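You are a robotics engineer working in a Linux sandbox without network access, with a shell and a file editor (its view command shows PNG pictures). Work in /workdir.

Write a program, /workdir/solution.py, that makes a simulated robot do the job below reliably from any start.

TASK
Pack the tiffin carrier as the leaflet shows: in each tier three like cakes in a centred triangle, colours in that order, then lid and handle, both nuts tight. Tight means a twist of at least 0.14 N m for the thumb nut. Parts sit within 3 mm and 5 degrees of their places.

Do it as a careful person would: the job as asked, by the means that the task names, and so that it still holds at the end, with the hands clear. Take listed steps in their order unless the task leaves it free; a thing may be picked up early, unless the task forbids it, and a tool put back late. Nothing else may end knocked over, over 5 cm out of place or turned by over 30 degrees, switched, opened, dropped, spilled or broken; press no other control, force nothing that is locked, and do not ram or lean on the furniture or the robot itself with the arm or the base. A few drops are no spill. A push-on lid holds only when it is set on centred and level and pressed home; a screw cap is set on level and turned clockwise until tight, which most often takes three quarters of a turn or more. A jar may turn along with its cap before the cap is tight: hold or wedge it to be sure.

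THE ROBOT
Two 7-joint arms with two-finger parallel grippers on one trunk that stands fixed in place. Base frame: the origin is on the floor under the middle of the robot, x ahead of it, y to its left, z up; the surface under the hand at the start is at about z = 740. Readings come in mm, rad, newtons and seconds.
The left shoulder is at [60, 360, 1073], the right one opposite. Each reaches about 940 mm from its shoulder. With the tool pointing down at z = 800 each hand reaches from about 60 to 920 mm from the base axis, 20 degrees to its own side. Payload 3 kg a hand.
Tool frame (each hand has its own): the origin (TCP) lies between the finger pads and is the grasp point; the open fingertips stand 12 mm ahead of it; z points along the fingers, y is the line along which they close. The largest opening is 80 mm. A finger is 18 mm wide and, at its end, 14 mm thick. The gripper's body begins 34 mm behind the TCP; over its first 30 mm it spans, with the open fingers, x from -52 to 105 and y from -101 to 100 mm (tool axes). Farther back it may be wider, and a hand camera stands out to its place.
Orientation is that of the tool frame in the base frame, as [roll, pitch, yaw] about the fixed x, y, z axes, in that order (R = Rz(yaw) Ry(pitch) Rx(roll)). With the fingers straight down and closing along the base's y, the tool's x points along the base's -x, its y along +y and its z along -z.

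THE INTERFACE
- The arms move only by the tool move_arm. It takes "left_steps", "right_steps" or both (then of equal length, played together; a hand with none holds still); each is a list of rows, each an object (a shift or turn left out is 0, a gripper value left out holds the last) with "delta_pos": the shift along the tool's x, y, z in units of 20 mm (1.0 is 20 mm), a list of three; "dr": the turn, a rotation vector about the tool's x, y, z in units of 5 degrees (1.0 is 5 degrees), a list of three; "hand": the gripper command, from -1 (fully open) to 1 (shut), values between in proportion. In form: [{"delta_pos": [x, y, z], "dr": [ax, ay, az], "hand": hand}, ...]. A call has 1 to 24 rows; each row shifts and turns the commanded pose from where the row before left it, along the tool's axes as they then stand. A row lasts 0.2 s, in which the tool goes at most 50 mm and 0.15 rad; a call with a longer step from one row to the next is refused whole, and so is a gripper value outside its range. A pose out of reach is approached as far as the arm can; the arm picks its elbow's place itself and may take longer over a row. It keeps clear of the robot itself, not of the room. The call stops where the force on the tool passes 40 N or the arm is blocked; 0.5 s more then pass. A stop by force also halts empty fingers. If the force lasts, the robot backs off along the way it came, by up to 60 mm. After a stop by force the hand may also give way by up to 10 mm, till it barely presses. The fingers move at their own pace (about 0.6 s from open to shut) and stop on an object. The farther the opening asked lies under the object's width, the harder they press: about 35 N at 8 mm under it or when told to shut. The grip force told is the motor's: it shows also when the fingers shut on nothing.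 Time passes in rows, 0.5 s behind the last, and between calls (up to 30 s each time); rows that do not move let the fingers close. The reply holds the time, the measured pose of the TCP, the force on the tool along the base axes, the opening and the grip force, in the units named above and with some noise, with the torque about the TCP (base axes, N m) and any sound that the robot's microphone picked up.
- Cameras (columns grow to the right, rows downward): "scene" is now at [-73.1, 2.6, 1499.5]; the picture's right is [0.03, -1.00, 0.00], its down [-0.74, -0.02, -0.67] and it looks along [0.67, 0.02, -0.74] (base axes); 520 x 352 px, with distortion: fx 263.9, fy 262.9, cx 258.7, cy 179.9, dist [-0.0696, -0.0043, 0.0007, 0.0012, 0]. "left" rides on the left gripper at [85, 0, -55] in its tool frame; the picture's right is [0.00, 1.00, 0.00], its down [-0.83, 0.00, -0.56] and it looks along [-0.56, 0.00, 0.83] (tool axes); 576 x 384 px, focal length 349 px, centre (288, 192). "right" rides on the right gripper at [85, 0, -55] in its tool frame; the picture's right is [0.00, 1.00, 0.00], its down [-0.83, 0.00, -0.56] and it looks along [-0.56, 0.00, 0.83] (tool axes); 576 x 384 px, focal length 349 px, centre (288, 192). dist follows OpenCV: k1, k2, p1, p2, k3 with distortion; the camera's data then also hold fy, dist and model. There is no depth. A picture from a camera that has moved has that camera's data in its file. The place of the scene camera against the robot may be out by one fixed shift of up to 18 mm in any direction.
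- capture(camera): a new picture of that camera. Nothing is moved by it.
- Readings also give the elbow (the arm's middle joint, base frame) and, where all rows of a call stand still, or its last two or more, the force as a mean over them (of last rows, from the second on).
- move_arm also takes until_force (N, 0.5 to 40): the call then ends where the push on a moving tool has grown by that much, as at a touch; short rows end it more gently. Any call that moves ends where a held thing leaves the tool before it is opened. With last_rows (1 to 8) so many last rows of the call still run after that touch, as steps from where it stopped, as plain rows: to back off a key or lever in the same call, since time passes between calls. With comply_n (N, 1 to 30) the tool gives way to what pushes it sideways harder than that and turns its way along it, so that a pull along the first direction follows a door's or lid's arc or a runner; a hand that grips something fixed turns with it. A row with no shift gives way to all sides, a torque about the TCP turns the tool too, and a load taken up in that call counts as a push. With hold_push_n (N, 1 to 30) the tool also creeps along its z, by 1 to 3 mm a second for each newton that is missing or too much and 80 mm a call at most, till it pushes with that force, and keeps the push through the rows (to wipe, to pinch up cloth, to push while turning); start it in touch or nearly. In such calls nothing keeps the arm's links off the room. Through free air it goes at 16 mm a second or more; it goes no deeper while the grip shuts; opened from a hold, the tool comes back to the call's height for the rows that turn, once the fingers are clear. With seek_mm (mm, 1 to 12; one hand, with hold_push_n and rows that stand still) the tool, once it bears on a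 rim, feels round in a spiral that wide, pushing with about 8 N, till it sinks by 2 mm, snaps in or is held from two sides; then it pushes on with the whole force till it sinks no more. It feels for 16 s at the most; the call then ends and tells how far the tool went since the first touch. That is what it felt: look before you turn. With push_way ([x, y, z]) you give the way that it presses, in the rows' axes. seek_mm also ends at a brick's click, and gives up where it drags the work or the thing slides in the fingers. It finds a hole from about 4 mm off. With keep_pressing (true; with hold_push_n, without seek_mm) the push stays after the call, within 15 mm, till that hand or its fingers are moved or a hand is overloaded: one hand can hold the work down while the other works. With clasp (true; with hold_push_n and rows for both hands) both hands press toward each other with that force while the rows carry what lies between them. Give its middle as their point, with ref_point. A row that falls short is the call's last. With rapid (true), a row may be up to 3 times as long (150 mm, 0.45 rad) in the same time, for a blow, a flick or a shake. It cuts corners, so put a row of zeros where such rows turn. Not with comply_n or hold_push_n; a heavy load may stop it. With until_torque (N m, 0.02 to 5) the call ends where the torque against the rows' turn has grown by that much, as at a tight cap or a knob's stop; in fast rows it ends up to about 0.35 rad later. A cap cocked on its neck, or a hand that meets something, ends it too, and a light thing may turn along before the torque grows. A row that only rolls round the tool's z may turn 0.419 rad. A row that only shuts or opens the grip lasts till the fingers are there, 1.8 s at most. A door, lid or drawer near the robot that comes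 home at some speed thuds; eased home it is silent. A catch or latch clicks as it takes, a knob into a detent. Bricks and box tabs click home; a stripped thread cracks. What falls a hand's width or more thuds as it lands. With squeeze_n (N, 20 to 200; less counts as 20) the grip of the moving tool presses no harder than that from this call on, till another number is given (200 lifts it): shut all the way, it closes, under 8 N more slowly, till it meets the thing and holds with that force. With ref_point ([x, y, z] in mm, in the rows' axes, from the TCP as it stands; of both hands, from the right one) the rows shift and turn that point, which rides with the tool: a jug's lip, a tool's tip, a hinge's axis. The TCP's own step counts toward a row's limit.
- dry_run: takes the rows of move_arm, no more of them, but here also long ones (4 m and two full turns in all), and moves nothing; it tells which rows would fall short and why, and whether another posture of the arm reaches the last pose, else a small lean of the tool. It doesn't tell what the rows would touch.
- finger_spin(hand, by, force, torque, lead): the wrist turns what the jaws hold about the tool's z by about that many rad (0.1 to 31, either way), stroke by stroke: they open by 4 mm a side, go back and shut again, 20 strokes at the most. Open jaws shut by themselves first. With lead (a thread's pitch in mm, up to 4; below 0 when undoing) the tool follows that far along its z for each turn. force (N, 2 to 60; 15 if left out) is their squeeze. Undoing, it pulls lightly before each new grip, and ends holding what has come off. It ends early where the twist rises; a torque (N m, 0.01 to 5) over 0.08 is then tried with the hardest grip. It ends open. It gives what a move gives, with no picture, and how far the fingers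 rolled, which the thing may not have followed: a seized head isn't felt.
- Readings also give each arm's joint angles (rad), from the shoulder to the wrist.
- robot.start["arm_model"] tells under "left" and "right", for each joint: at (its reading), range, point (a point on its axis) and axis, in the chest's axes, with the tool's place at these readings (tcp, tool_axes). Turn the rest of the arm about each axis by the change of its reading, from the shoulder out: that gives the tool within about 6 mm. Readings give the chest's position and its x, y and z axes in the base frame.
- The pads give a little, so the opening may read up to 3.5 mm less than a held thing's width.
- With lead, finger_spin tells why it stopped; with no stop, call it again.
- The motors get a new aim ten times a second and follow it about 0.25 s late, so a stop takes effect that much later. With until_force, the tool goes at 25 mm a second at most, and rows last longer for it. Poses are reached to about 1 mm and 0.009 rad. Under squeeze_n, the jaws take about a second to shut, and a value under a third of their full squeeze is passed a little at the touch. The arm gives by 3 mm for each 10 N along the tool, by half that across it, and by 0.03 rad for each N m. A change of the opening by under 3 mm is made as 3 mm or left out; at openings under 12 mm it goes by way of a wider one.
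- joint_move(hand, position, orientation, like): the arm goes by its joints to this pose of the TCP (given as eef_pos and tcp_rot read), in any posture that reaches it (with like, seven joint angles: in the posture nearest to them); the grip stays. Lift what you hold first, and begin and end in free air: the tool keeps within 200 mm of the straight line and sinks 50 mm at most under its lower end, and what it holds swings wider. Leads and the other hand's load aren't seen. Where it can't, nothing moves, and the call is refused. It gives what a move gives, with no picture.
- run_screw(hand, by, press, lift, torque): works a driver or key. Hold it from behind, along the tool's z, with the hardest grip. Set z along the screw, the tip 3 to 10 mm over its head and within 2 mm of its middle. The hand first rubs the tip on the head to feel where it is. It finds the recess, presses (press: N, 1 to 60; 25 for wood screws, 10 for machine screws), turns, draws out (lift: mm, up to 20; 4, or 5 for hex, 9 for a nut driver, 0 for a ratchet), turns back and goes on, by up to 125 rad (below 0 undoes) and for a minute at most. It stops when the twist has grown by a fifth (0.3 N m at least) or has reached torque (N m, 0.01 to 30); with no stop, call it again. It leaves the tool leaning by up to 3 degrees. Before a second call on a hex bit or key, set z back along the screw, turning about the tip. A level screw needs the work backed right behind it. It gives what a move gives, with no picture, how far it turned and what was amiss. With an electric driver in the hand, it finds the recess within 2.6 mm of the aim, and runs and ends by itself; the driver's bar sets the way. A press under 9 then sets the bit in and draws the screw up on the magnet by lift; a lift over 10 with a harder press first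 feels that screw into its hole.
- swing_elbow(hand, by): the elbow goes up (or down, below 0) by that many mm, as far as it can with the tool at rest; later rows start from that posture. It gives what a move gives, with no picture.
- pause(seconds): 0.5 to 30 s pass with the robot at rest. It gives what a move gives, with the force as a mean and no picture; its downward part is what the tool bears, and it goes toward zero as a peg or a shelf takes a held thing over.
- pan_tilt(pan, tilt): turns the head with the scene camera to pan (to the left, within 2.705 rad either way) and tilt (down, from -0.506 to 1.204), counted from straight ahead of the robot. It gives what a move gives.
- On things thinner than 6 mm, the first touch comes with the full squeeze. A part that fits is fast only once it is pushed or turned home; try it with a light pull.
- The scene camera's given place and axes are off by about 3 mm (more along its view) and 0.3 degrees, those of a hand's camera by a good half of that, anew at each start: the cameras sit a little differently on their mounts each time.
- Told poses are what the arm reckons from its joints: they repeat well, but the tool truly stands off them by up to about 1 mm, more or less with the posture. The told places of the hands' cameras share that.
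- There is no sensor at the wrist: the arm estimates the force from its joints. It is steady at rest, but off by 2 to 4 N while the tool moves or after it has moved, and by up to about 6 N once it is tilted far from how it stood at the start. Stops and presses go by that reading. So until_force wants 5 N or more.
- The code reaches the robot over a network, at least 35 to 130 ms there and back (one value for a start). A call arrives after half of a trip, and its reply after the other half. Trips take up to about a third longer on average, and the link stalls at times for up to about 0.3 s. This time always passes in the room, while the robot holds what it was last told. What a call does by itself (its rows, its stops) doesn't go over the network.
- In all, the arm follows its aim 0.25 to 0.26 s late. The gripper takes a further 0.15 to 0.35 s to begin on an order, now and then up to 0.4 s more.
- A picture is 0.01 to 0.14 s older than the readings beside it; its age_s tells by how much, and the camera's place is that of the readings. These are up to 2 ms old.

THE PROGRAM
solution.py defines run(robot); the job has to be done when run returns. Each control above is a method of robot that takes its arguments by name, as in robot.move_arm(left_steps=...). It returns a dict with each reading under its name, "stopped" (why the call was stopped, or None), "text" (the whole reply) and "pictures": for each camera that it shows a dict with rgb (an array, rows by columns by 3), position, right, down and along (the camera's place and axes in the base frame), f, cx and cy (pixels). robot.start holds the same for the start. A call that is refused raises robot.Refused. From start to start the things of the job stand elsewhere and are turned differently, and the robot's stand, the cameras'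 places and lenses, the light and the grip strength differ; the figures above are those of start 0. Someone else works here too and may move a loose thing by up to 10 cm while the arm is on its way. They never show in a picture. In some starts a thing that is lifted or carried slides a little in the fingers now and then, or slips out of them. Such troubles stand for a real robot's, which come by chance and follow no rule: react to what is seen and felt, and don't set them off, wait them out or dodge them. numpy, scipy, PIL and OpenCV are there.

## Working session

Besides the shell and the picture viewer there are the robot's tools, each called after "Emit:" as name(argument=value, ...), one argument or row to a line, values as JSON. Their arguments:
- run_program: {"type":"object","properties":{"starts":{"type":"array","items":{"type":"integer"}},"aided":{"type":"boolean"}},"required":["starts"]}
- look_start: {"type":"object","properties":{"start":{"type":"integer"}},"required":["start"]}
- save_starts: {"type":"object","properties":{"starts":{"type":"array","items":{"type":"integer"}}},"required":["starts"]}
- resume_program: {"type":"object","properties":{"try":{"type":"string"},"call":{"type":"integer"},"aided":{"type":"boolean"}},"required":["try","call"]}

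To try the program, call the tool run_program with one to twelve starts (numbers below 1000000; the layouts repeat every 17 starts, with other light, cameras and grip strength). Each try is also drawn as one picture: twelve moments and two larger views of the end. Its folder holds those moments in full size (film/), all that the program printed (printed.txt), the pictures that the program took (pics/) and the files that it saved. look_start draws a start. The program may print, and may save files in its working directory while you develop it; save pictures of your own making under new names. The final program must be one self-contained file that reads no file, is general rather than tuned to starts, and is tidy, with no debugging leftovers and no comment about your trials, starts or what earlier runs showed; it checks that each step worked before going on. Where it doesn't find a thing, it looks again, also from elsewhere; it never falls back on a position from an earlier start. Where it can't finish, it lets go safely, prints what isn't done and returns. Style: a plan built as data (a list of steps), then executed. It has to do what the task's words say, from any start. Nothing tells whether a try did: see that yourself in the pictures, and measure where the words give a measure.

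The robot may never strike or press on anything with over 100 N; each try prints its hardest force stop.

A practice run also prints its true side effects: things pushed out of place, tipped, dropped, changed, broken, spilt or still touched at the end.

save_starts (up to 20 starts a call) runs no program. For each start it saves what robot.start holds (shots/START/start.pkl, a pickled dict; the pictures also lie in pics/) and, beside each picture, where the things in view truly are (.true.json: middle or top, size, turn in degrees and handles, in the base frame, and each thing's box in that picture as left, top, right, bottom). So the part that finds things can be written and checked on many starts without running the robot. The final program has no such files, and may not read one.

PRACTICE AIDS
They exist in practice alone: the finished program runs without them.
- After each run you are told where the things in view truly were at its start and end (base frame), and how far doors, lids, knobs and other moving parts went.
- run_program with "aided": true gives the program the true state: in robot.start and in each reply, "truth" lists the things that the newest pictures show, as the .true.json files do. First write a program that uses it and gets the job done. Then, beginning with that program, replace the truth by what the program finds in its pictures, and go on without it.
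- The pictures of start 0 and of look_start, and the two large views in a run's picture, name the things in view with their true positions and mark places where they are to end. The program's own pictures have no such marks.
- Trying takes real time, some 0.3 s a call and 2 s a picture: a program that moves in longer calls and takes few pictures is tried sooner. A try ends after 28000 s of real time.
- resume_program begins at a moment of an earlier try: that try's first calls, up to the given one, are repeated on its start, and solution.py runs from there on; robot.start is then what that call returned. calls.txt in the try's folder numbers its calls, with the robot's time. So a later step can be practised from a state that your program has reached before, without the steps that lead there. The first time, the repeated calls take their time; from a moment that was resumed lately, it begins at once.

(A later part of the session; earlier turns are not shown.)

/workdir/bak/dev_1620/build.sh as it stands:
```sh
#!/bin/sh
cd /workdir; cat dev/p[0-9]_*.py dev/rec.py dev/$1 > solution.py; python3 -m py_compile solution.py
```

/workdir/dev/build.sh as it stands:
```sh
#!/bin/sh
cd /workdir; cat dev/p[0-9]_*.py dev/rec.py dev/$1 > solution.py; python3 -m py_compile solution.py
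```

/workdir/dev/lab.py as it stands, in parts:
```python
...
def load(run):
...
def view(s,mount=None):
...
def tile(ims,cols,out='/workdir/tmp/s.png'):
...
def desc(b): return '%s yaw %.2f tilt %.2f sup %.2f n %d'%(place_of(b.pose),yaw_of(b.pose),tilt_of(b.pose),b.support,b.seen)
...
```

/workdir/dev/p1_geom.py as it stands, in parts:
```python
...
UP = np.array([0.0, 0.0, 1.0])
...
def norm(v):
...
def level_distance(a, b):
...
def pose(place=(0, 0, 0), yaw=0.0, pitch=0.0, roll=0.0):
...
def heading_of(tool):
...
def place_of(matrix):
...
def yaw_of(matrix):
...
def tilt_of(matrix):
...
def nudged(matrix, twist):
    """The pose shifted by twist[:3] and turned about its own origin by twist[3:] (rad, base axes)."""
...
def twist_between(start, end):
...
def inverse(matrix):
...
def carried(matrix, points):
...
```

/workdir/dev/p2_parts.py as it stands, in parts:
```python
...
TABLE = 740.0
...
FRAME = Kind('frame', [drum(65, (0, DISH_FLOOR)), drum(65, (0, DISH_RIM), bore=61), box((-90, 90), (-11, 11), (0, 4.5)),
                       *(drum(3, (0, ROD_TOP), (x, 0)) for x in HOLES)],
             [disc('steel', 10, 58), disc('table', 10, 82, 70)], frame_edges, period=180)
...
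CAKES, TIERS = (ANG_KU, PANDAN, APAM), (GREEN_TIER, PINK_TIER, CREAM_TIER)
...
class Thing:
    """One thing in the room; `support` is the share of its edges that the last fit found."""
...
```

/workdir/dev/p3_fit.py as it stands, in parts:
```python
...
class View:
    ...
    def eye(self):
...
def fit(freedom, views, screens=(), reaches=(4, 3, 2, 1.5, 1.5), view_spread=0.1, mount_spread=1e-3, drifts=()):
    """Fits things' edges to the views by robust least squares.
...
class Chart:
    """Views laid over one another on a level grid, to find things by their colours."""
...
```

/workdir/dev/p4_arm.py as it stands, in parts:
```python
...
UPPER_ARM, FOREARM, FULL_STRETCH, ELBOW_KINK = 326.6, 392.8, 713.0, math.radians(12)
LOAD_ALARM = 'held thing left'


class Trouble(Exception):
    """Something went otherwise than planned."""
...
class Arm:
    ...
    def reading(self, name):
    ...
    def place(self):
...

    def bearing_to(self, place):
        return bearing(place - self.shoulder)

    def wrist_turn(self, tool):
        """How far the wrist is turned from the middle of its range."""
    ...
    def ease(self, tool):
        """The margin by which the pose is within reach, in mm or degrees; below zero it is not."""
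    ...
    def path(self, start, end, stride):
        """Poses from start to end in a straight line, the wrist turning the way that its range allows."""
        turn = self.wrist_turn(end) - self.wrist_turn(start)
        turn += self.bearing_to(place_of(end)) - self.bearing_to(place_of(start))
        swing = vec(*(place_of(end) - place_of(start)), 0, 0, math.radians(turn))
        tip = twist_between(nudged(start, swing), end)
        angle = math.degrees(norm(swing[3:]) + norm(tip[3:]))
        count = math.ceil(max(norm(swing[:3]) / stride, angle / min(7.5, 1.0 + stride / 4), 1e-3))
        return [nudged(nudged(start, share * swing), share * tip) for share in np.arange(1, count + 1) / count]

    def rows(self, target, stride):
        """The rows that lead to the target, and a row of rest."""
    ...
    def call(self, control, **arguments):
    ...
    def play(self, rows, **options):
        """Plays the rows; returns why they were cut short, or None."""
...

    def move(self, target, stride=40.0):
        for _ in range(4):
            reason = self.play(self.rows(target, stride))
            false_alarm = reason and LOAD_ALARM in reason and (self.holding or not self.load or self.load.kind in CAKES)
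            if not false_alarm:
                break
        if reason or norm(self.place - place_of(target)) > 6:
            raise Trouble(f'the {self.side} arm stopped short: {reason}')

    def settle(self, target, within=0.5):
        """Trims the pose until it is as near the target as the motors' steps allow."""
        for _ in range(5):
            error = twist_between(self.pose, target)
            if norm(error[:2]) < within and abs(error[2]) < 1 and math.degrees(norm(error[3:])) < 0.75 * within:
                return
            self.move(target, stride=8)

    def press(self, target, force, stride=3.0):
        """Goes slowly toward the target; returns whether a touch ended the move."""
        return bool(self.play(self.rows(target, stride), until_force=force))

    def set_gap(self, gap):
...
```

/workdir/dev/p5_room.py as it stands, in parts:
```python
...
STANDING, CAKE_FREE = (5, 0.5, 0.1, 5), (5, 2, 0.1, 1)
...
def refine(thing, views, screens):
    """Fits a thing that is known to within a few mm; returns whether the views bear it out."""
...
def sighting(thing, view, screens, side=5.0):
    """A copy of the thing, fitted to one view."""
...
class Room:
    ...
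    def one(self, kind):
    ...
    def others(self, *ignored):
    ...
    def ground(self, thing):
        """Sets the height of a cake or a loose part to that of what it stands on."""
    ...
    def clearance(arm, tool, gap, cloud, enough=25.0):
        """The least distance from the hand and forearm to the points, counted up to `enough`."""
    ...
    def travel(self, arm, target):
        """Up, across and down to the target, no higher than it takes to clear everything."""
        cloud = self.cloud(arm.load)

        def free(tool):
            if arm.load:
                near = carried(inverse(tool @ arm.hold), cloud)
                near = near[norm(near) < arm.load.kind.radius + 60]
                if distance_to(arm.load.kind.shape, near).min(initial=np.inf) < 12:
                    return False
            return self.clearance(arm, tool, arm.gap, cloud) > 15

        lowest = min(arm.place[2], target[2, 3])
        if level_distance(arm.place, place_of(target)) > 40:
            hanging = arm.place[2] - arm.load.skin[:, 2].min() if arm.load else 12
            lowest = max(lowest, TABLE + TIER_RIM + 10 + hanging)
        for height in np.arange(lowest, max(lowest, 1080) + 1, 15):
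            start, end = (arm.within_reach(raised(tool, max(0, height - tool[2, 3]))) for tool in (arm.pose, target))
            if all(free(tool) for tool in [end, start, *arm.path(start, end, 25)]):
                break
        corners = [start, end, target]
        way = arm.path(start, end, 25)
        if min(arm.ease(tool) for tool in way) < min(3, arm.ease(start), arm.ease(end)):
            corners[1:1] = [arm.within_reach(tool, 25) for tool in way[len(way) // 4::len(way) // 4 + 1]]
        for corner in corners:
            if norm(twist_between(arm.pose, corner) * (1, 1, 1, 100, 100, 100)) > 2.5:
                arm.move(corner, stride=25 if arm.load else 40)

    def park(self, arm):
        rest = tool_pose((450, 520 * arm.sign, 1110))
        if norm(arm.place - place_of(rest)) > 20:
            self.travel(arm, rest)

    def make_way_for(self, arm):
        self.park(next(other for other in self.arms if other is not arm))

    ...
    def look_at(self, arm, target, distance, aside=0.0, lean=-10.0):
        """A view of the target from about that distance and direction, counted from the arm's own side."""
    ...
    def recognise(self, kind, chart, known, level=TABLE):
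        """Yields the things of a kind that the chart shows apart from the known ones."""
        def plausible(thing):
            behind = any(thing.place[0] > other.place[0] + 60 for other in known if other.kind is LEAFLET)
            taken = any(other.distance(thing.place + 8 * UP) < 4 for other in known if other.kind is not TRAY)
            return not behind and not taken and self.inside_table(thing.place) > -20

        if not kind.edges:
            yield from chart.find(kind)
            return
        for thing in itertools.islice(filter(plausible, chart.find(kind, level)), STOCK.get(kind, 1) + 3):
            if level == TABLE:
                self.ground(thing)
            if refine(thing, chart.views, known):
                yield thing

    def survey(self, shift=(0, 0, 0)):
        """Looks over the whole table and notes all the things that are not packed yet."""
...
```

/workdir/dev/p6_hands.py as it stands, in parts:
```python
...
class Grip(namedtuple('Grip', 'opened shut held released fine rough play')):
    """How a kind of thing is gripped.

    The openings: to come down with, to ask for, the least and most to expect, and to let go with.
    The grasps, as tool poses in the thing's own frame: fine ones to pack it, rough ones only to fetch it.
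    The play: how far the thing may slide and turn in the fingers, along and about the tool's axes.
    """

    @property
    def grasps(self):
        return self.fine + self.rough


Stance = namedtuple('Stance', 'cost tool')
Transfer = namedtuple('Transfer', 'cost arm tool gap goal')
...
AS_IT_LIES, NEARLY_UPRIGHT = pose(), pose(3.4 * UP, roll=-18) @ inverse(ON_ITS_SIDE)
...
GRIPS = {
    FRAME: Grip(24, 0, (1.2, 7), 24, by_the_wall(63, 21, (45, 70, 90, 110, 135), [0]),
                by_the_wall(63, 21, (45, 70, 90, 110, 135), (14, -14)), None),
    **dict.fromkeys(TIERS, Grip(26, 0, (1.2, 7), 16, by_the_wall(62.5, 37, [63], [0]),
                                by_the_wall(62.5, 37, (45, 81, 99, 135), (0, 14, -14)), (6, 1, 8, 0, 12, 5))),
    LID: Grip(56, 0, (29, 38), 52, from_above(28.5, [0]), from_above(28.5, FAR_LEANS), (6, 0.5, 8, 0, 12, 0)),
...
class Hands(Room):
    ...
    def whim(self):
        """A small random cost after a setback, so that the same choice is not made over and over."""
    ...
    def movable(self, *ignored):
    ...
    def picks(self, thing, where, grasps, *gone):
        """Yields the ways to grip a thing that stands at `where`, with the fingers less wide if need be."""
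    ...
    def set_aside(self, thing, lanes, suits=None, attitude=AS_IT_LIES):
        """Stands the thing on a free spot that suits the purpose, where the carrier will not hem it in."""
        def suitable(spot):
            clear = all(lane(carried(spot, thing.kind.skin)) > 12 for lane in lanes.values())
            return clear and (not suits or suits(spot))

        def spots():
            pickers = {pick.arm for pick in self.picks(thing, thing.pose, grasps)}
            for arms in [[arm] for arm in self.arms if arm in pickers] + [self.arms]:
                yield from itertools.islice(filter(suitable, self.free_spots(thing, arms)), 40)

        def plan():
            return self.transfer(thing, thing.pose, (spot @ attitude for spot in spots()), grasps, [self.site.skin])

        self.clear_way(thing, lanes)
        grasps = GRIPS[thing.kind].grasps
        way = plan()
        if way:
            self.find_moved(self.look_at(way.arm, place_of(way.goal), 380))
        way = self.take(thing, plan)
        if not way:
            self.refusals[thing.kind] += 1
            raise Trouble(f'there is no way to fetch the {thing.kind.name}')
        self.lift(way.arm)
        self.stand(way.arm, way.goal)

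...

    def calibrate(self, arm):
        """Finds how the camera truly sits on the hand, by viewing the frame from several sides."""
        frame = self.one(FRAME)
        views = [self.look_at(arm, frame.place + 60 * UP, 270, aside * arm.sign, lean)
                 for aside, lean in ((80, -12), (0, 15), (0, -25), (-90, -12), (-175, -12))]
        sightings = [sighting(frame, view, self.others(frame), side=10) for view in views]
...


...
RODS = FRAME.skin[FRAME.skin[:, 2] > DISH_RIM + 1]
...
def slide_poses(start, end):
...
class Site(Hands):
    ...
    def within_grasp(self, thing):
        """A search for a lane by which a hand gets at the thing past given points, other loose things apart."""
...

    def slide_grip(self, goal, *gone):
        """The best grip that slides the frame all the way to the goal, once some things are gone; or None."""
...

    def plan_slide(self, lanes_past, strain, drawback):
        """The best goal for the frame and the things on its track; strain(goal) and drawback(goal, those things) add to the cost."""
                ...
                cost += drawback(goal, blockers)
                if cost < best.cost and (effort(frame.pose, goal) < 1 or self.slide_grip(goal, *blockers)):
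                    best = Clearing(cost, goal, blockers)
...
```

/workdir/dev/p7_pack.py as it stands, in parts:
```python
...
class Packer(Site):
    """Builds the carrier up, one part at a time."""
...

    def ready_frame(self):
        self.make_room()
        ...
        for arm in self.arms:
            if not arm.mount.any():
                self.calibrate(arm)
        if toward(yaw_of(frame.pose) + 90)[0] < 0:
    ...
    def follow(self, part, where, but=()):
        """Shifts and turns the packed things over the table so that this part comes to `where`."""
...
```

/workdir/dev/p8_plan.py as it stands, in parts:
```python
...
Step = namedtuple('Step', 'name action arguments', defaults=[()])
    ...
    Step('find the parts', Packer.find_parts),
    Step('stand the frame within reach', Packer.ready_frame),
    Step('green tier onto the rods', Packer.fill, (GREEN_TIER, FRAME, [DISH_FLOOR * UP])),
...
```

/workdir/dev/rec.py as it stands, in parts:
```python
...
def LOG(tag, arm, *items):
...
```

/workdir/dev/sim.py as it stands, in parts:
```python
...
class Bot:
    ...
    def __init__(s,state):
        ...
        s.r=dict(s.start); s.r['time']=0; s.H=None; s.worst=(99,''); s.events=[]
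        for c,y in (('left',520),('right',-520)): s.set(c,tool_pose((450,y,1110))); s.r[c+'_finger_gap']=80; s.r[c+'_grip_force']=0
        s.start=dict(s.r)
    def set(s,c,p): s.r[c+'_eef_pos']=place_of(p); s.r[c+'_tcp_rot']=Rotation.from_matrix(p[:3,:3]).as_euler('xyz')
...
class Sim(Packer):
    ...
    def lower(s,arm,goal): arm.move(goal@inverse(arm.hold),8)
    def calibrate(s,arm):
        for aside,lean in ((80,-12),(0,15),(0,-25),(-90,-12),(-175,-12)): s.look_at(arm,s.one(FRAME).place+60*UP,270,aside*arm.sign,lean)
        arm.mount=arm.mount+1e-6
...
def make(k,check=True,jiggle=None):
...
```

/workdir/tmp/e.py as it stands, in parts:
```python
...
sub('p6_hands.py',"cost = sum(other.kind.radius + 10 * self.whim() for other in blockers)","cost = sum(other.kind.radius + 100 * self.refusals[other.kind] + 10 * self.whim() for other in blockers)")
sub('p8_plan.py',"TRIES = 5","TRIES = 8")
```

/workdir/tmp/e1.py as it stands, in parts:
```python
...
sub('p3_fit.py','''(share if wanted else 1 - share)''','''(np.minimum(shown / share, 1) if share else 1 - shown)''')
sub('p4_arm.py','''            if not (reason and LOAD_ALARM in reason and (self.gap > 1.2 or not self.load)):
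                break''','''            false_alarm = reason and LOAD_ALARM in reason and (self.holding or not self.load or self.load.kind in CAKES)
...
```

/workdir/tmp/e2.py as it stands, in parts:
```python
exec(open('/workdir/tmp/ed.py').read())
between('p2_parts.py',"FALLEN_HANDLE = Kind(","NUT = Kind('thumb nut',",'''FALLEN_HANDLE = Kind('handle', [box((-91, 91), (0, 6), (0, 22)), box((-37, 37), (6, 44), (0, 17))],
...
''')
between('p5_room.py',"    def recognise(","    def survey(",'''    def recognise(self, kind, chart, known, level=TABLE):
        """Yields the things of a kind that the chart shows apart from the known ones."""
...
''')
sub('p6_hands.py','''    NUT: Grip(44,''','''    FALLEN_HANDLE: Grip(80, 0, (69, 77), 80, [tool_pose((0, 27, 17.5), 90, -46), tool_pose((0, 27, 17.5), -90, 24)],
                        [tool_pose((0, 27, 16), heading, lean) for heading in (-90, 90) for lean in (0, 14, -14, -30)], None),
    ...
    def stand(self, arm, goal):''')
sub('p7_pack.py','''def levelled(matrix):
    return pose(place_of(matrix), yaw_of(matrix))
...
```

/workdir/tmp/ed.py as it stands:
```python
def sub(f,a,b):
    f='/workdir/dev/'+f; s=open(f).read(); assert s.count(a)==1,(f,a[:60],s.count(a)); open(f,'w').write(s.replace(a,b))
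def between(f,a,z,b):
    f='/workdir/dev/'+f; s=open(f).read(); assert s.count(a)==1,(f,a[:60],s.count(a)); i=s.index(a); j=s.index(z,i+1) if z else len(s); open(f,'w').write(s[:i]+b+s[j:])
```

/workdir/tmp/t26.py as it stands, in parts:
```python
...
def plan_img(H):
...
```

```bash
cd /workdir && cat > tmp/e3.py <<'E'
exec(open('/workdir/tmp/ed.py').read())
sub('p4_arm.py','''        tip = twist_between(nudged(start, swing), end)
''','''        tip = twist_between(np.eye(4), inverse(nudged(start, swing)) @ end)
''')
sub('p4_arm.py','''        return [nudged(nudged(start, share * swing), share * tip) for share in np.arange(1, count + 1) / count]''',
'''        return [nudged(start, share * swing) @ nudged(np.eye(4), share * tip) for share in np.arange(1, count + 1) / count]''')
sub('p4_arm.py','''LOAD_ALARM = 'held thing left'
''','''ELBOW_UP = [0.0, -0.25, 0.0, 2.2, 0.0, 1.2, 0.0]
LOAD_ALARM, TOUCH = 'held thing left', 'force on the tool changed'
''')
sub('p4_arm.py','''    def bearing_to(self, place):''','''    @property
    def wound_up(self):
        """Whether the upper arm has crept round its own axis, which in the end drives the shoulder to its stop."""
        return abs(self.reading('joint angles')[2]) > 0.7

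    def bearing_to(self, place):''')
sub('p4_arm.py','''        return bool(self.play(self.rows(target, stride), until_force=force))
''','''        return self.follow(target, stride, until_force=force) is not None

    def unwind(self):
        self.call('joint_move', hand=self.side, position=self.place.tolist(), orientation=self.reading('tcp_rot').tolist(), like=ELBOW_UP)
''')
between('p4_arm.py','    def move(self, target','    def settle(','''    def follow(self, target, stride, **options):
        """Goes straight toward the target; returns the touch that ended the move, or None."""
        for _ in range(4):
            reason = self.play(self.rows(target, stride), **options)
            false_alarm = reason and LOAD_ALARM in reason and (self.holding or not self.load or self.load.kind in CAKES)
            if not false_alarm:
                break
        if reason and TOUCH not in reason:
            raise Trouble(f'the {self.side} arm stopped short: {reason}')
        return reason

    def move(self, target, stride=40.0):
        self.follow(target, stride)
        if norm(self.place - place_of(target)) > 6:
            raise Trouble(f'the {self.side} arm did not arrive')

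''')
sub('p5_room.py','''            self.travel(arm, rest)
''','''            self.travel(arm, rest)
        if arm.wound_up:
            arm.unwind()
''')
sub('p5_room.py','''        cloud = self.cloud(arm.load)
        changes =''','''        if arm.wound_up:
            self.park(arm)
        cloud = self.cloud(arm.load)
        changes =''')
sub('p6_hands.py','''        grasps = GRIPS[thing.kind].grasps
        way = plan()''','''        grasps = GRIPS[thing.kind].grasps if attitude is AS_IT_LIES else GRIPS[thing.kind].fine
        way = plan()''')
E
python3 tmp/e3.py; grep -h "until_force" runs/05[25]*/log.txt | grep -o "grip [0-9.]* .*" | sed 's/grip [0-9.]* //; s/<.*//; s/row [0-9]*//; s/left\|right//' | cut -c1-120 | sort | uniq -c; cat tmp/t65.py
```

```text
    370  
      3 stopped in  ( hand): the force on the tool changed by as much as was asked; the commanded pose now  
     31 stopped in  ( hand): the force on the tool changed by as much as was asked; the commanded pose now l 
     76 stopped in  ( hand): the force on the tool changed by as much as was asked; the commanded pose now li 
exec(open('/workdir/tmp/t26.py').read().split("if __name__")[0])
sh=load('052_start20')
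b=Bot(sh[17][2]['state']); b.check=False; H=Sim(b); H.robot=b; b.H=H; H.table_top=make(3).table_top
H.things=[Thing(KINDS[n],p) for n,p,pk,h in sh[17][2]['things']]
cv2.imwrite('tmp/s.png',cv2.resize(plan_img(H),None,fx=1.5,fy=1.5))
t=H.one(PINK_TIER)
print([(p.arm.side,round(p.cost),p.gap,place_of(p.tool),round(heading_of(p.tool)),round(tilt_of(p.tool))) for p in H.picks(t,t.pose,GRIPS[t.kind].grasps)])
try: H.make_room()
except Trouble as e: print(e)
print(b.events, H.site.place,yaw_of(H.site.pose))
for arms in ([H.arms[0]],[H.arms[1]],H.arms): print([ (place_of(s)[:2].tolist(),round(yaw_of(s))) for s in H.free_spots(t,arms)])
```

```bash
cd /workdir && grep -h "until_force" runs/0*/log.txt | grep -o "grip [0-9.]* .*" | sed 's/grip [0-9.]* //; s/<[a-z]* joints.*//; s/row [0-9]*//; s/left\|right//; s/; the comm.*//' | cut -c1-120 | sort | uniq -c; cat > tmp/t73.py <<'E'
exec(open('/workdir/tmp/t26.py').read().split("if __name__")[0])
sh=load('055_start37')
for i,s in enumerate(sh):
    r=s[2]; f=[p for n,p,k,h in r['things'] if n=='frame']
    if f and i in (8,9,18,21,22,23,24,35,36,44,45,46,47,53,54,62,63,88,89,90,97,98,99): print(i,int(r['state']['time']),s[1],place_of(f[0]),round(yaw_of(f[0]),1),[ (t['centre'],t['yaw']) for t in r.get('truth',[]) if 'frame' in t['name']])
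print(len(sh))
ims=[]
for i in (8,35,53):
    b=Bot(sh[i][2]['state']); b.check=False; H=Sim(b); H.robot=b; b.H=H; H.table_top=make(3).table_top
    H.things=[Thing(KINDS[n],p) for n,p,pk,h in sh[i][2]['things']]
    ims.append(plan_img(H))
tile(ims,2)
E
python3 tmp/t73.py
```

```text
     74 
    651  
     30   <stops so far: 1, the hardest at 40 N>
      1  < hand out of reach, approached as far as the arm can:  (row 2: joint 2, 5 at its end (1 is at the shoulder); short by 
    237 stopped in  ( hand): the force on the tool changed by as much as was asked
8 57 right [764.86  89.68 739.03] 91.9 [([761.0, 91.0, 830.0], -88.0)]
9 64 right [763.19  90.02 738.57] 92.2 [([761.0, 91.0, 830.0], -88.0)]
18 150 left [766.14  35.37 739.15] 124.6 [([764.0, 37.0, 830.0], -55.0)]
21 187 right [766.14  35.37 739.15] 124.6 [([764.0, 37.0, 830.0], -55.0)]
22 193 right [765.26  35.98 738.98] 124.5 [([764.0, 37.0, 830.0], -55.0)]
23 222 right [746.75  54.47 740.17] 169.3 [([747.0, 54.0, 830.0], -11.0)]
24 230 left [749.03  53.32 738.45] -10.6 [([747.0, 54.0, 830.0], -11.0)]
35 377 left [749.03  53.32 738.45] -10.6 [([747.0, 54.0, 830.0], -11.0)]
36 384 left [749.63  53.28 738.31] -10.5 [([747.0, 54.0, 830.0], -11.0)]
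44 435 left [749.73  52.64 739.23] -10.6 [([747.0, 54.0, 830.0], -11.0)]
45 446 left [749.32  53.18 738.4 ] -10.5 [([747.0, 54.0, 830.0], -11.0)]
46 479 left [809.26 172.45 739.48] -10.5 [([809.0, 171.0, 830.0], -10.0)]
47 484 left [811.37 170.17 738.19] -10.6 [([809.0, 171.0, 830.0], -10.0)]
53 573 left [811.37 170.17 738.19] -10.6 [([809.0, 171.0, 830.0], -10.0)]
54 580 left [811.33 169.75 737.92] -10.6 [([809.0, 171.0, 830.0], -10.0)]
62 617 left [811.88 169.46 739.2 ] -10.6 [([809.0, 171.0, 830.0], -10.0)]
63 626 left [811.86 170.31 738.54] -10.6 [([809.0, 171.0, 830.0], -10.0)]
88 734 right [812.01 170.35 738.76] -10.7 [([809.0, 171.0, 830.0], -10.0)]
89 753 left [811.84 169.48 739.41] -10.6 [([809.0, 171.0, 830.0], -10.0)]
90 760 left [811.89 170.45 738.51] -10.6 [([809.0, 171.0, 830.0], -10.0)]
97 779 right [811.89 170.45 738.51] -10.6 [([809.0, 171.0, 830.0], -10.0)]
98 796 left [811.9  169.83 739.39] -10.6 [([809.0, 171.0, 830.0], -10.0)]
99
```

View /workdir/tmp/s.png

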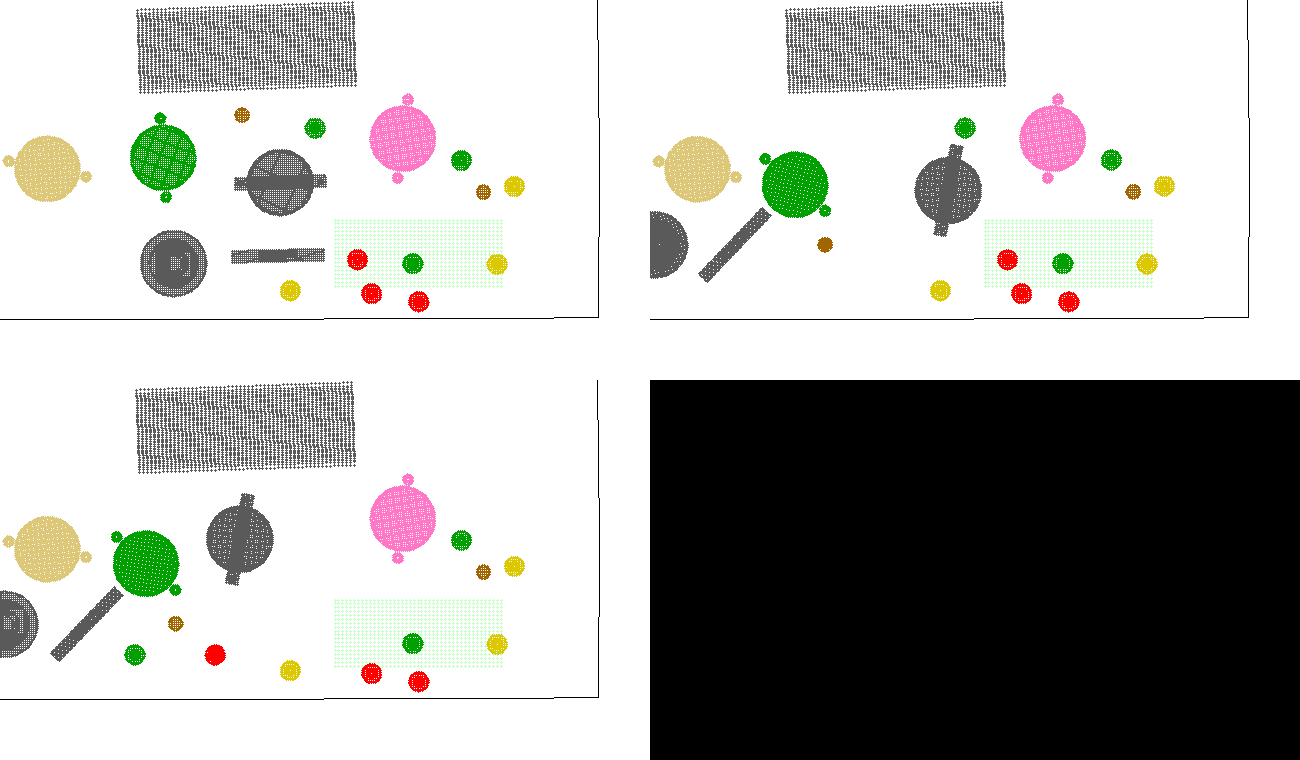

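```bash
cd /workdir && cat > tmp/t74.py <<'E'
exec(open('/workdir/tmp/t26.py').read().split("if __name__")[0])
sh=load('055_start37')
def room(i):
    b=Bot(sh[i][2]['state']); b.check=False; H=Sim(b); H.robot=b; b.H=H; H.table_top=make(3).table_top
    H.things=[Thing(KINDS[n],p) for n,p,pk,h in sh[i][2]['things']]; return H
for i in (53,89,98):
    H=room(i); H.restlessness=3; frame=H.one(FRAME)
    lanes_past = {thing: H.within_grasp(thing) for thing in H.movable()}
    t=time.time(); s=H.plan_slide(lanes_past,H.strain_at,lambda *a:0); print(i,'%.1fs'%(time.time()-t),s.cost,place_of(s.aim),yaw_of(s.aim),[b.kind.name for b in s.blockers])
    p=H.slide_grip(s.aim,*s.blockers); g=inverse(frame.pose)@p.tool
    print('  ',p.arm.side,p.cost,p.gap,place_of(g),tilt_of(p.tool),heading_of(p.tool))
    cloud=H.cloud(frame,*s.blockers)
    print('  ease',np.round([p.arm.ease(w@g) for w in slide_poses(frame.pose,s.aim)]),'clear',np.round([H.clearance(p.arm,w@g,p.gap,np.vstack([cloud,carried(w,RODS)])) for w in slide_poses(frame.pose,s.aim)]))
    print('  picks',[(q.arm.side[0],round(q.cost),round(tilt_of(q.tool)),round(heading_of(q.tool)),round(q.arm.ease(q.tool))) for q in H.picks(frame,frame.pose,GRIPS[FRAME].grasps)])
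    v=view(sh[i]); f2=list(H.recognise(FRAME,Chart([v],frame.place-230,frame.place+230),H.others(frame))); print('  ',[desc(x) for x in f2])
    frame.pose=f2[0].pose; print('  again',H.slide_grip(s.aim,*s.blockers) is not None,len(slide_poses(frame.pose,s.aim)))
E
python3 tmp/t74.py
```

```text
53 2.6s 233.88734220908395 [671.37  70.17 738.19] 34.402761184360116 []
   left 25.810870461383097 24 [-44.55  44.55  22.4 ] 13.993064580313836 -145.59724247600082
  ease [ 28.  46.  64.  80.  86.  92.  98. 104. 111. 117. 123.] clear [ 3.  7.  7.  8.  8.  8.  9. 10. 10. 11. 12.]
  picks [('l', 27, 14, -146, 28)]
   ['[811.33 169.75 737.92] yaw -10.58 tilt 0.04 sup 0.96 n 454']
  again False 11
89 2.0s 230.6434383109642 [671.84  69.48 739.41] -55.58987619699772 []
   left 25.009900381224732 24 [-44.55  44.55  22.4 ] 13.992630614360943 -145.58987619699772
  ease [28. 34. 39. 45. 47. 44. 40. 37. 33. 30. 27.] clear [4. 4. 4. 4. 7. 7. 7. 7. 7. 7. 7.]
  picks [('l', 24, 14, -146, 28)]
   ['[811.89 170.45 738.51] yaw -10.65 tilt 0.11 sup 0.96 n 451']
  again False 11
98 1.9s 232.60941505320335 [671.9   69.83 739.39] -55.6208874679931 []
   left 24.92473301854757 24 [-44.55  44.55  22.4 ] 13.973620897234808 -145.6208874679931
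  ease [28. 34. 39. 45. 47. 44. 40. 37. 33. 30. 26.] clear [4. 4. 4. 4. 7. 7. 7. 7. 7. 7. 7.]
  picks [('l', 25, 14, -146, 28)]
   ['[811.71 171.12 738.35] yaw -10.55 tilt 0.10 sup 0.96 n 453']
  again False 11
```

```bash
cd /workdir && cat > tmp/e4.py <<'E'
exec(open('/workdir/tmp/ed.py').read())
between('p6_hands.py','    def calibrate(','\n\n# -----','''    def calibrate(self, arm, thing):
        """Finds how the camera truly sits on the hand, by viewing a thing from several sides."""
        screens, middle = self.others(thing), thing.place + thing.kind.height / 3 * UP
        views = [self.look_at(arm, middle, 270, aside * arm.sign, lean)
                 for aside, lean in ((80, -12), (0, 15), (0, -25), (-90, -12), (-175, -12))]
        sightings = [sighting(thing, view, screens, side=10) for view in views]
        correction = fit({thing: STANDING}, views, screens, view_spread=0.3, mount_spread=2,
                         drifts=[thing.place - seen.place for seen in sightings])
        if thing.support < 0.75:
            raise Trouble(f'the views of the {thing.kind.name} do not agree')
        arm.mount = arm.mount + correction
        LOG('mount', arm, arm.mount * [1, 1, 1, 57.3, 57.3, 57.3], thing)  # DEV
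''')
sub('p7_pack.py','''    def ready_frame(self):''','''    def gauge_cameras(self):
        for arm in self.arms:
            big = [thing for thing in self.things if thing.kind in (FRAME, *TIERS)]
            self.calibrate(arm, min(big, key=lambda thing: level_distance(thing.place, arm.shoulder) + 50 * self.whim()))

    def ready_frame(self):''')
sub('p7_pack.py','''            if not arm.mount.any():
                self.calibrate(arm)''','''            self.calibrate(arm, frame)''')
sub('p8_plan.py','''    Step('stand the frame''','''    Step('gauge the hand cameras', Packer.gauge_cameras),
    Step('stand the frame''')
sub('p5_room.py','''            if level == TABLE:
                self.ground(thing)
            if refine(thing, chart.views, known):
                yield thing''','''            if level == TABLE:
                self.ground(thing)
            height = thing.place[2]
            if refine(thing, chart.views, known):
                thing.pose[2, 3] = height
                yield thing''')
between('p6_hands.py','    def slide_grip(','    def plan_slide(','''    def slide_grip(self, goal, gone=(), margin=1.0):
        """The best grip that slides the frame all the way to the goal, once some things are gone; or None."""
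        frame = self.one(FRAME)
        cloud, poses = self.cloud(frame, *gone), slide_poses(frame.pose, goal)

        def leads_there(pick):
            arm, tools = pick.arm, [where @ inverse(frame.pose) @ pick.tool for where in poses]
            if np.abs(np.diff([arm.wrist_turn(tool) for tool in tools])).max() > 90 or min(map(arm.ease, tools)) < 2 * margin:
                return False
            return all(self.clearance(arm, tool, pick.gap, np.vstack([cloud, carried(where, RODS)])) > margin
                       for tool, where in zip(tools, poses))

        picks = self.picks(frame, frame.pose, GRIPS[FRAME].grasps, *gone)
        return next(filter(leads_there, sorted(picks, key=lambda pick: pick.cost + tilt_of(pick.tool))), None)

''')
sub('p6_hands.py','self.slide_grip(goal, *blockers)','self.slide_grip(goal, blockers, margin=3.5)')
sub('sim.py','''    def calibrate(s,arm):''','''    def calibrate(s,arm,thing):''')
sub('sim.py','''s.look_at(arm,s.one(FRAME).place+60*UP''','''s.look_at(arm,thing.place+thing.kind.height/3*UP''')
sub('sim.py','''s.r[c+'_grip_force']=0
        s.start''','''s.r[c+'_grip_force']=0; s.r[c+'_joint angles']=[0]*7
        s.start''')
E
python3 tmp/e4.py; cat dev/short.py tmp/sim2.sh; sh dev/build.sh short.py
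```

```text
PLAN = PLAN[:2]
_run = run
def run(robot):
    try: _run(robot)
    finally: save()
export OMP_NUM_THREADS=1 OPENBLAS_NUM_THREADS=1; (python3 tmp/t25.py "list($1)[::2]" $2 > tmp/a.txt 2>&1 &  python3 tmp/t25.py "list($1)[1::2]" $2 > tmp/b.txt 2>&1; wait); cat tmp/a.txt tmp/b.txt | sed "s/np.float64//g; s/  */ /g; s/\[ /[/g; s/(99, '')//" | cut -c1-330
```

```bash
cd /workdir && sed -i 's/PLAN\[:2\]/PLAN[:3]/' dev/short.py && sh dev/build.sh short.py && (nohup sh tmp/sim2.sh "range(17)" > tmp/sim_all.txt 2>&1 &)
```

```text
(no output)
```

Emit:
run_program(
  starts=[37,54,38,63],
  aided=true,
)

```text
start 37: the program ran to its end; ended at 567 s after 271 calls; force stops 0; side effects: none; picture: runs/058_start37/film.png
truly, at the start (base frame, mm): tiffin frame middle [761.0, 91.0, 830.0], turned -88.0 degrees; tiffin tier middle [811.0, 325.0, 763.0], turned 4.0 degrees; ang ku cake middle [525.0, -186.0, 751.0], turned -134.0 degrees; ang ku cake middle [540.0, -92.0, 754.0], turned 90.0 degrees; ang ku cake middle [609.0, -64.0, 757.0], turned 110.0 degrees; tiffin tier middle [850.0, -154.0, 763.0], turned -7.0 degrees; pandan cup cake middle [809.0, -271.0, 751.0], turned 151.0 degrees; pandan cup cake middle [872.0, 21.0, 751.0], turned -144.0 degrees; pandan cup cake middle [603.0, -175.0, 757.0], turned -107.0 degrees; tiffin tier middle [788.0, 557.0, 763.0], turned -101.0 degrees; apam cake middle [601.0, -343.0, 759.0], turned 25.0 degrees; apam cake middle [547.0, 71.0, 753.0], turned -128.0 degrees; apam cake middle [757.0, -377.0, 753.0], turned -94.0 degrees; tiffin lid middle [600.0, 304.0, 755.0], turned -79.0 degrees; tiffin handle middle [616.0, 95.0, 762.0], turned -89.0 degrees; thumb nut middle [898.0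, 168.0, 747.0], turned 61.0 degrees
truly, at the end (base frame, mm): tiffin frame middle [743.0, 109.0, 830.0], turned -88.0 degrees; tiffin tier middle [811.0, 325.0, 763.0], turned 4.0 degrees; ang ku cake middle [525.0, -186.0, 751.0], turned -134.0 degrees; ang ku cake middle [540.0, -92.0, 754.0], turned 90.0 degrees; ang ku cake middle [609.0, -64.0, 757.0], turned 110.0 degrees; tiffin tier middle [659.0, -440.0, 763.0], turned -7.0 degrees; pandan cup cake middle [809.0, -271.0, 751.0], turned 151.0 degrees; pandan cup cake middle [580.0, 161.0, 751.0], turned 116.0 degrees; pandan cup cake middle [603.0, -175.0, 757.0], turned -107.0 degrees; tiffin tier middle [788.0, 557.0, 763.0], turned -101.0 degrees; apam cake middle [601.0, -343.0, 759.0], turned 25.0 degrees; apam cake middle [547.0, 71.0, 753.0], turned -128.0 degrees; apam cake middle [757.0, -377.0, 753.0], turned -94.0 degrees; tiffin lid middle [600.0, 304.0, 755.0], turned -79.0 degrees; tiffin handle middle [640.0, 600.0, 762.0], turned -89.0 degrees; thumb nut middle [701.0, 420.0, 747.0], turned 59.0 degrees
The carrier is packed.

start 54: the program ran to its end; ended at 625 s after 299 calls; force stops 1, the hardest at 40 N; side effects: none; picture: runs/058_start54/film.png
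truly, at the start (base frame, mm): tiffin frame middle [761.0, 91.0, 830.0], turned -88.0 degrees; tiffin tier middle [811.0, 325.0, 763.0], turned 4.0 degrees; ang ku cake middle [525.0, -186.0, 751.0], turned -134.0 degrees; ang ku cake middle [540.0, -92.0, 754.0], turned 90.0 degrees; ang ku cake middle [609.0, -64.0, 757.0], turned 110.0 degrees; tiffin tier middle [850.0, -154.0, 763.0], turned -7.0 degrees; pandan cup cake middle [809.0, -271.0, 751.0], turned 151.0 degrees; pandan cup cake middle [872.0, 21.0, 751.0], turned -144.0 degrees; pandan cup cake middle [603.0, -175.0, 757.0], turned -107.0 degrees; tiffin tier middle [788.0, 557.0, 763.0], turned -101.0 degrees; apam cake middle [601.0, -343.0, 759.0], turned 25.0 degrees; apam cake middle [547.0, 71.0, 753.0], turned -128.0 degrees; apam cake middle [757.0, -377.0, 753.0], turned -94.0 degrees; tiffin lid middle [600.0, 304.0, 755.0], turned -79.0 degrees; tiffin handle middle [616.0, 95.0, 762.0], turned -89.0 degrees; thumb nut middle [898.0, 168.0, 747.0], turned 61.0 degrees
truly, at the end (base frame, mm): tiffin frame middle [743.0, 73.0, 830.0], turned -87.0 degrees; tiffin tier middle [811.0, 325.0, 763.0], turned 4.0 degrees; ang ku cake middle [525.0, -186.0, 751.0], turned -134.0 degrees; ang ku cake middle [540.0, -92.0, 754.0], turned 90.0 degrees; ang ku cake middle [609.0, -64.0, 757.0], turned 110.0 degrees; tiffin tier middle [660.0, -439.0, 763.0], turned -7.0 degrees; pandan cup cake middle [809.0, -271.0, 751.0], turned 151.0 degrees; pandan cup cake middle [580.0, 161.0, 751.0], turned 126.0 degrees; pandan cup cake middle [603.0, -175.0, 757.0], turned -107.0 degrees; tiffin tier middle [788.0, 557.0, 763.0], turned -101.0 degrees; apam cake middle [601.0, -343.0, 759.0], turned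 25.0 degrees; apam cake middle [547.0, 71.0, 753.0], turned -128.0 degrees; apam cake middle [757.0, -377.0, 753.0], turned -94.0 degrees; tiffin lid middle [600.0, 304.0, 755.0], turned -79.0 degrees; tiffin handle middle [640.0, 600.0, 762.0], turned -89.0 degrees; thumb nut middle [699.0, 419.0, 747.0], turned 101.0 degrees
stand the frame within reach: the left arm stopped short: stopped in row 4 (left hand): the force on the tool passed its limit at 40 N (the readings are from after the stop); the commanded pose is now the measured one
The carrier is packed.

start 38: the program ran to its end; ended at 343 s after 152 calls; force stops 0; side effects: none; picture: runs/058_start38/film.png
truly, at the start (base frame, mm): tiffin frame middle [676.0, -6.0, 830.0], turned -89.0 degrees; tiffin tier middle [721.0, 197.0, 763.0], turned -84.0 degrees; ang ku cake middle [503.0, 63.0, 751.0], turned 6.0 degrees; ang ku cake middle [603.0, -373.0, 757.0], turned 85.0 degrees; ang ku cake middle [514.0, -457.0, 755.0], turned 28.0 degrees; tiffin tier middle [750.0, -215.0, 763.0], turned -98.0 degrees; pandan cup cake middle [854.0, -466.0, 751.0], turned -83.0 degrees; pandan cup cake middle [833.0, 16.0, 751.0], turned 0.0 degrees; pandan cup cake middle [469.0, -381.0, 751.0], turned -46.0 degrees; tiffin tier middle [596.0, 472.0, 763.0], turned 117.0 degrees; apam cake middle [891.0, -298.0, 753.0], turned 83.0 degrees; apam cake middle [556.0, -272.0, 759.0], turned -90.0 degrees; apam cake middle [646.0, -501.0, 753.0], turned 157.0 degrees; tiffin lid middle [548.0, 224.0, 755.0], turned 78.0 degrees; tiffin handle middle [569.0, 37.0, 762.0], turned -80.0 degrees; thumb nut middle [895.0, 336.0, 747.0], turned 43.0 degrees
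truly, at the end (base frame, mm): tiffin frame middle [558.0, -6.0, 830.0], turned -89.0 degrees; tiffin tier middle [721.0, 197.0, 763.0], turned -84.0 degrees; ang ku cake middle [739.0, 379.0, 751.0], turned -4.0 degrees; ang ku cake middle [603.0, -373.0, 757.0], turned 85.0 degrees; ang ku cake middle [514.0, -457.0, 755.0], turned 28.0 degrees; tiffin tier middle [750.0, -215.0, 763.0], turned -98.0 degrees; pandan cup cake middle [854.0, -466.0, 751.0], turned -83.0 degrees; pandan cup cake middle [833.0, 16.0, 751.0], turned 0.0 degrees; pandan cup cake middle [469.0, -381.0, 751.0], turned -46.0 degrees; tiffin tier middle [544.0, 393.0, 763.0], turned 116.0 degrees; apam cake middle [891.0, -298.0, 753.0], turned 83.0 degrees; apam cake middle [556.0, -272.0, 759.0], turned -90.0 degrees; apam cake middle [646.0, -501.0, 753.0], turned 157.0 degrees; tiffin lid middle [548.0, 224.0, 755.0], turned 78.0 degrees; tiffin handle middle [739.0, 498.0, 762.0], turned -36.0 degrees; thumb nut middle [895.0, 336.0, 747.0], turned 43.0 degrees
The carrier is packed.

start 63: the program ran to its end; ended at 245 s after 121 calls; force stops 0; side effects: none; picture: runs/058_start63/film.png
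truly, at the start (base frame, mm): tiffin frame middle [752.0, 35.0, 830.0], turned -162.0 degrees; tiffin tier middle [792.0, 254.0, 763.0], turned -85.0 degrees; ang ku cake middle [658.0, -476.0, 751.0], turned -21.0 degrees; ang ku cake middle [534.0, -199.0, 751.0], turned -67.0 degrees; ang ku cake middle [699.0, -309.0, 755.0], turned -39.0 degrees; tiffin tier middle [783.0, -165.0, 763.0], turned -84.0 degrees; pandan cup cake middle [822.0, -359.0, 751.0], turned -72.0 degrees; pandan cup cake middle [530.0, -294.0, 751.0], turned -82.0 degrees; pandan cup cake middle [736.0, -428.0, 751.0], turned -30.0 degrees; tiffin tier middle [750.0, 513.0, 763.0], turned -104.0 degrees; apam cake middle [494.0, -97.0, 753.0], turned 147.0 degrees; apam cake middle [596.0, -357.0, 759.0], turned -159.0 degrees; apam cake middle [675.0, -387.0, 759.0], turned 5.0 degrees; tiffin lid middle [610.0, 297.0, 755.0], turned -88.0 degrees; tiffin handle middle [591.0, 118.0, 762.0], turned -73.0 degrees; thumb nut middle [524.0, 404.0, 747.0], turned -82.0 degrees
truly, at the end (base frame, mm): tiffin frame middle [652.0, 71.0, 830.0], turned -162.0 degrees; tiffin tier middle [792.0, 254.0, 763.0], turned -85.0 degrees; ang ku cake middle [658.0, -476.0, 751.0], turned -21.0 degrees; ang ku cake middle [534.0, -199.0, 751.0], turned -67.0 degrees; ang ku cake middle [699.0, -309.0, 755.0], turned -39.0 degrees; tiffin tier middle [783.0, -165.0, 763.0], turned -84.0 degrees; pandan cup cake middle [822.0, -359.0, 751.0], turned -72.0 degrees; pandan cup cake middle [530.0, -294.0, 751.0], turned -82.0 degrees; pandan cup cake middle [736.0, -428.0, 751.0], turned -30.0 degrees; tiffin tier middle [750.0, 513.0, 763.0], turned -104.0 degrees; apam cake middle [494.0, -97.0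, 753.0], turned 147.0 degrees; apam cake middle [596.0, -357.0, 759.0], turned -159.0 degrees; apam cake middle [675.0, -387.0, 759.0], turned 5.0 degrees; tiffin lid middle [610.0, 297.0, 755.0], turned -88.0 degrees; tiffin handle middle [660.0, 398.0, 762.0], turned 152.0 degrees; thumb nut middle [524.0, 404.0, 747.0], turned -82.0 degrees
The carrier is packed.
```

```bash
cd /workdir && for k in 37 54 38 63; do echo $k; grep -A1 "mount" runs/058_start$k/notes.txt | grep -v "^--" | paste - - | sed 's/gap.*Fz [-0-9.]* //; s/  */ /g' | cut -c1-150; grep -B1 "joint_move" runs/058_start$k/log.txt | sed 's/<[a-z]* joints.*//; s/{.*}//' | cut -c1-130 | head -6; done; grep -B7 -A1 "passed its limit" runs/058_start54/log.txt | sed 's/<[a-z]* joints.*//' | cut -c1-190; cat tmp/sim_all.txt
```

```text
37
[12] 55s l mount [ 2.69 0.2 -2.78 0.01 0.15 0.06]	 frame [761.62 90.05 740.04] yaw 91.9 tilt 0.0 sup 0.97/2410
[17] 83s r mount [ 1.68 0.83 -1.27 -0.08 -0.1 0.02]	 pink tier [ 850.73 -154.23 739.87] yaw -7.4 tilt 0.0 sup 0.99/1985
[43] 496s l mount [ 2.56 0.61 -2.82 -0.01 0.14 0.16]	 frame [743.62 107.99 740.23] yaw 91.6 tilt 0.0 sup 0.97/2388
[48] 555s r mount [ 1.69 0.79 -1.34 -0. -0.05 -0.05]	 frame [744.05 108.92 740.14] yaw 91.8 tilt 0.1 sup 0.96/2402
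[48] 564.3 r move_arm n16   -> [ 450.1 -520.2 1110.9] h 0.1 t 0.1 F [-0.4 -0.3  0.1] M [-0.04  0.02  0.01] gap 80.0 grip 0.0  
[48] 566.8 r joint_move n0   -> [ 450.6 -520.7 1110.8] h -0.1 t 0.3 F [-0.6 -0.4  1.1] M [-0.06  0.02  0.08] gap 80.0 grip 0.1 
54
[12] 55s l mount [ 1.88 0.66 -0.39 0.07 0.14 0.1 ]	 frame [762.8 91.32 740.2 ] yaw 91.8 tilt 0.0 sup 0.95/2347
[17] 82s r mount [ 0.93 0.79 -0.58 -0.11 0.05 0.03]	 pink tier [ 851.1 -155.05 739.84] yaw -7.4 tilt 0.1 sup 0.99/1982
[53] 585s l mount [ 1.88 0.79 -0.36 0.06 0.12 0.18]	 frame [744.09 72.44 740.23] yaw 92.3 tilt 0.0 sup 0.95/2386
[58] 616s r mount [ 0.45 0.8 -1.25 -0.09 0.18 -0.07]	 frame [743.84 71.93 740.08] yaw 92.6 tilt 0.1 sup 0.95/2389
[34] 299.6 l move_arm n7   -> [ 450.3  520.2 1110.4] h -0.1 t 0.2 F [1.4 1.9 0. ] M [-0.09  0.08 -0.02] gap 79.6 grip 0.1  
[34] 302.1 l joint_move n0   -> [ 450.7  520.7 1110.1] h 0.0 t 0.1 F [ 0.7  0.4 -1.1] M [-0.12  0.03  0.03] gap 79.6 grip 0.0  <st
--
[38] 397.9 r move_arm n20   -> [ 450.  -520.  1109.9] h 0.2 t 0.2 F [ 1.4 -2.4 -0.7] M [0.14 0.37 0.05] gap 24.4 grip 0.0  
[38] 400.4 r joint_move n0   -> [ 450.3 -520.1 1109.8] h 0.1 t 0.4 F [-0.8  0.  -1.7] M [ 0.04  0.14 -0.03] gap 24.4 grip 0.0  <st
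38
[12] 58s l mount [ 0.3 -0.61 -0. -0.19 0.01 0.15]	 cream tier [597.73 472.2 740.11] yaw 117.1 tilt 0.0 sup 0.97/1980
[17] 82s r mount [ 0.43 1.33 -1.63 0.1 0.04 -0.02]	 pink tier [ 750.13 -214.37 739.75] yaw 82.6 tilt 0.0 sup 0.99/2004
[32] 281s l mount [ 0.47 -0.5 -0.4 -0.24 0.04 0.25]	 frame [559.23 -5.9 740.38] yaw 91.6 tilt 0.0 sup 0.95/2519
[37] 334s r mount [ 0.32 1.43 -2.36 0.13 0.12 -0.01]	 frame [558.17 -6.27 740.58] yaw 91.6 tilt 0.0 sup 0.97/2502
63
[12] 53s l mount [-1.25 0.85 1.93 0.11 0.05 0.01]	 cream tier [748.99 513.27 740.35] yaw 76.0 tilt 0.0 sup 0.98/1995
[17] 77s r mount [ 1.16 1.76 0.39 0.02 -0.01 -0.06]	 pink tier [ 782.6 -165.73 739.77] yaw 95.9 tilt 0.0 sup 0.99/2014
[28] 189s l mount [-1.5 1.11 1.44 0.16 0.17 0.07]	 frame [650.86 71.3 740.5 ] yaw 18.0 tilt 0.0 sup 0.96/2560
[33] 236s r mount [ 0.89 1.67 -0.82 0.06 0.13 -0.08]	 frame [651.59 70.63 740.38] yaw 17.8 tilt 0.1 sup 0.96/2386
[22] 163.6 l move_arm n19   -> [ 449.7  519.8 1110.5] h 0.3 t 0.1 F [ 1.1 -1.9 -1.3] M [0.22 0.18 0.19] gap 23.8 grip 0.0  
[22] 166.2 l joint_move n0   -> [ 449.8  519.9 1110.3] h 0.2 t 0.4 F [-0.5  0.6  0.2] M [-0.04 -0.01  0.17] gap 23.8 grip 0.1 
[20] 159.6 r move_arm n19   -> [ 450.2 -520.1 1110. ] h 0.1 t 0.1 F [ 1.  -1.  -1.4] M [ 0.03  0.23 -0.06] gap 15.6 grip 0.0  
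[20] 163.2 l move_arm n15   -> [715.3  83.9 952.7] h 9.1 t 10.1 F [ 0.2  1.  -0.1] M [-0.14  0.17  0.05] gap 80.1 grip 0.0  
[21] 168.2 l move_arm n18   -> [704.2 110.7 856.5] h -108.2 t 0.1 F [0.6 0.7 1.6] M [-0.18  0.17  0.04] gap 80.1 grip 0.0  
[21] 169.4 l move_arm n3   -> [703.3 110.6 810.9] h -108.1 t 0.3 F [ 2.  -0.1  0.6] M [-0.05  0.39 -0.04] gap 80.1 grip 0.1  
[21] 171.0 l move_arm n2 [24.0]  -> [703.4 110.7 811. ] h -108.1 t 0.3 F [ 2.  -0.2  0.6] M [-0.04  0.41 -0.04] gap 24.2 grip 0.0  
[22] 172.8 l move_arm n4   -> [703.2 110.8 789.1] h -108.1 t 0.3 F [1.9 0.7 2. ] M [-0.12  0.11  0.1 ] gap 24.2 grip 0.0  
[22] 175.6 l move_arm n11  {'until_force': 8} -> [703.5 111.1 760.5] h -108.1 t 0.2 F [ 0.3 -0.4  0.6] M [ 0.26 -0.16  0.03] gap 24.2 grip 0.1  
[22] 177.0 l move_arm n5  {'until_force': 6} -> [704.  111.  760.5] h -108.0 t 0.1 F [ 1.9  1.1 -0.2] M [ 0.    0.1  -0.06] gap 24.2 grip 0.0 stopped in row 4 (left hand): the force on the t
[22] 178.6 l move_arm n5   -> [703.8 110.7 884.5] h -108.0 t 0.1 F [ 0.9 -0.1 -0.3] M [-0.05  0.05  0.14] gap 24.2 grip 0.0  
```

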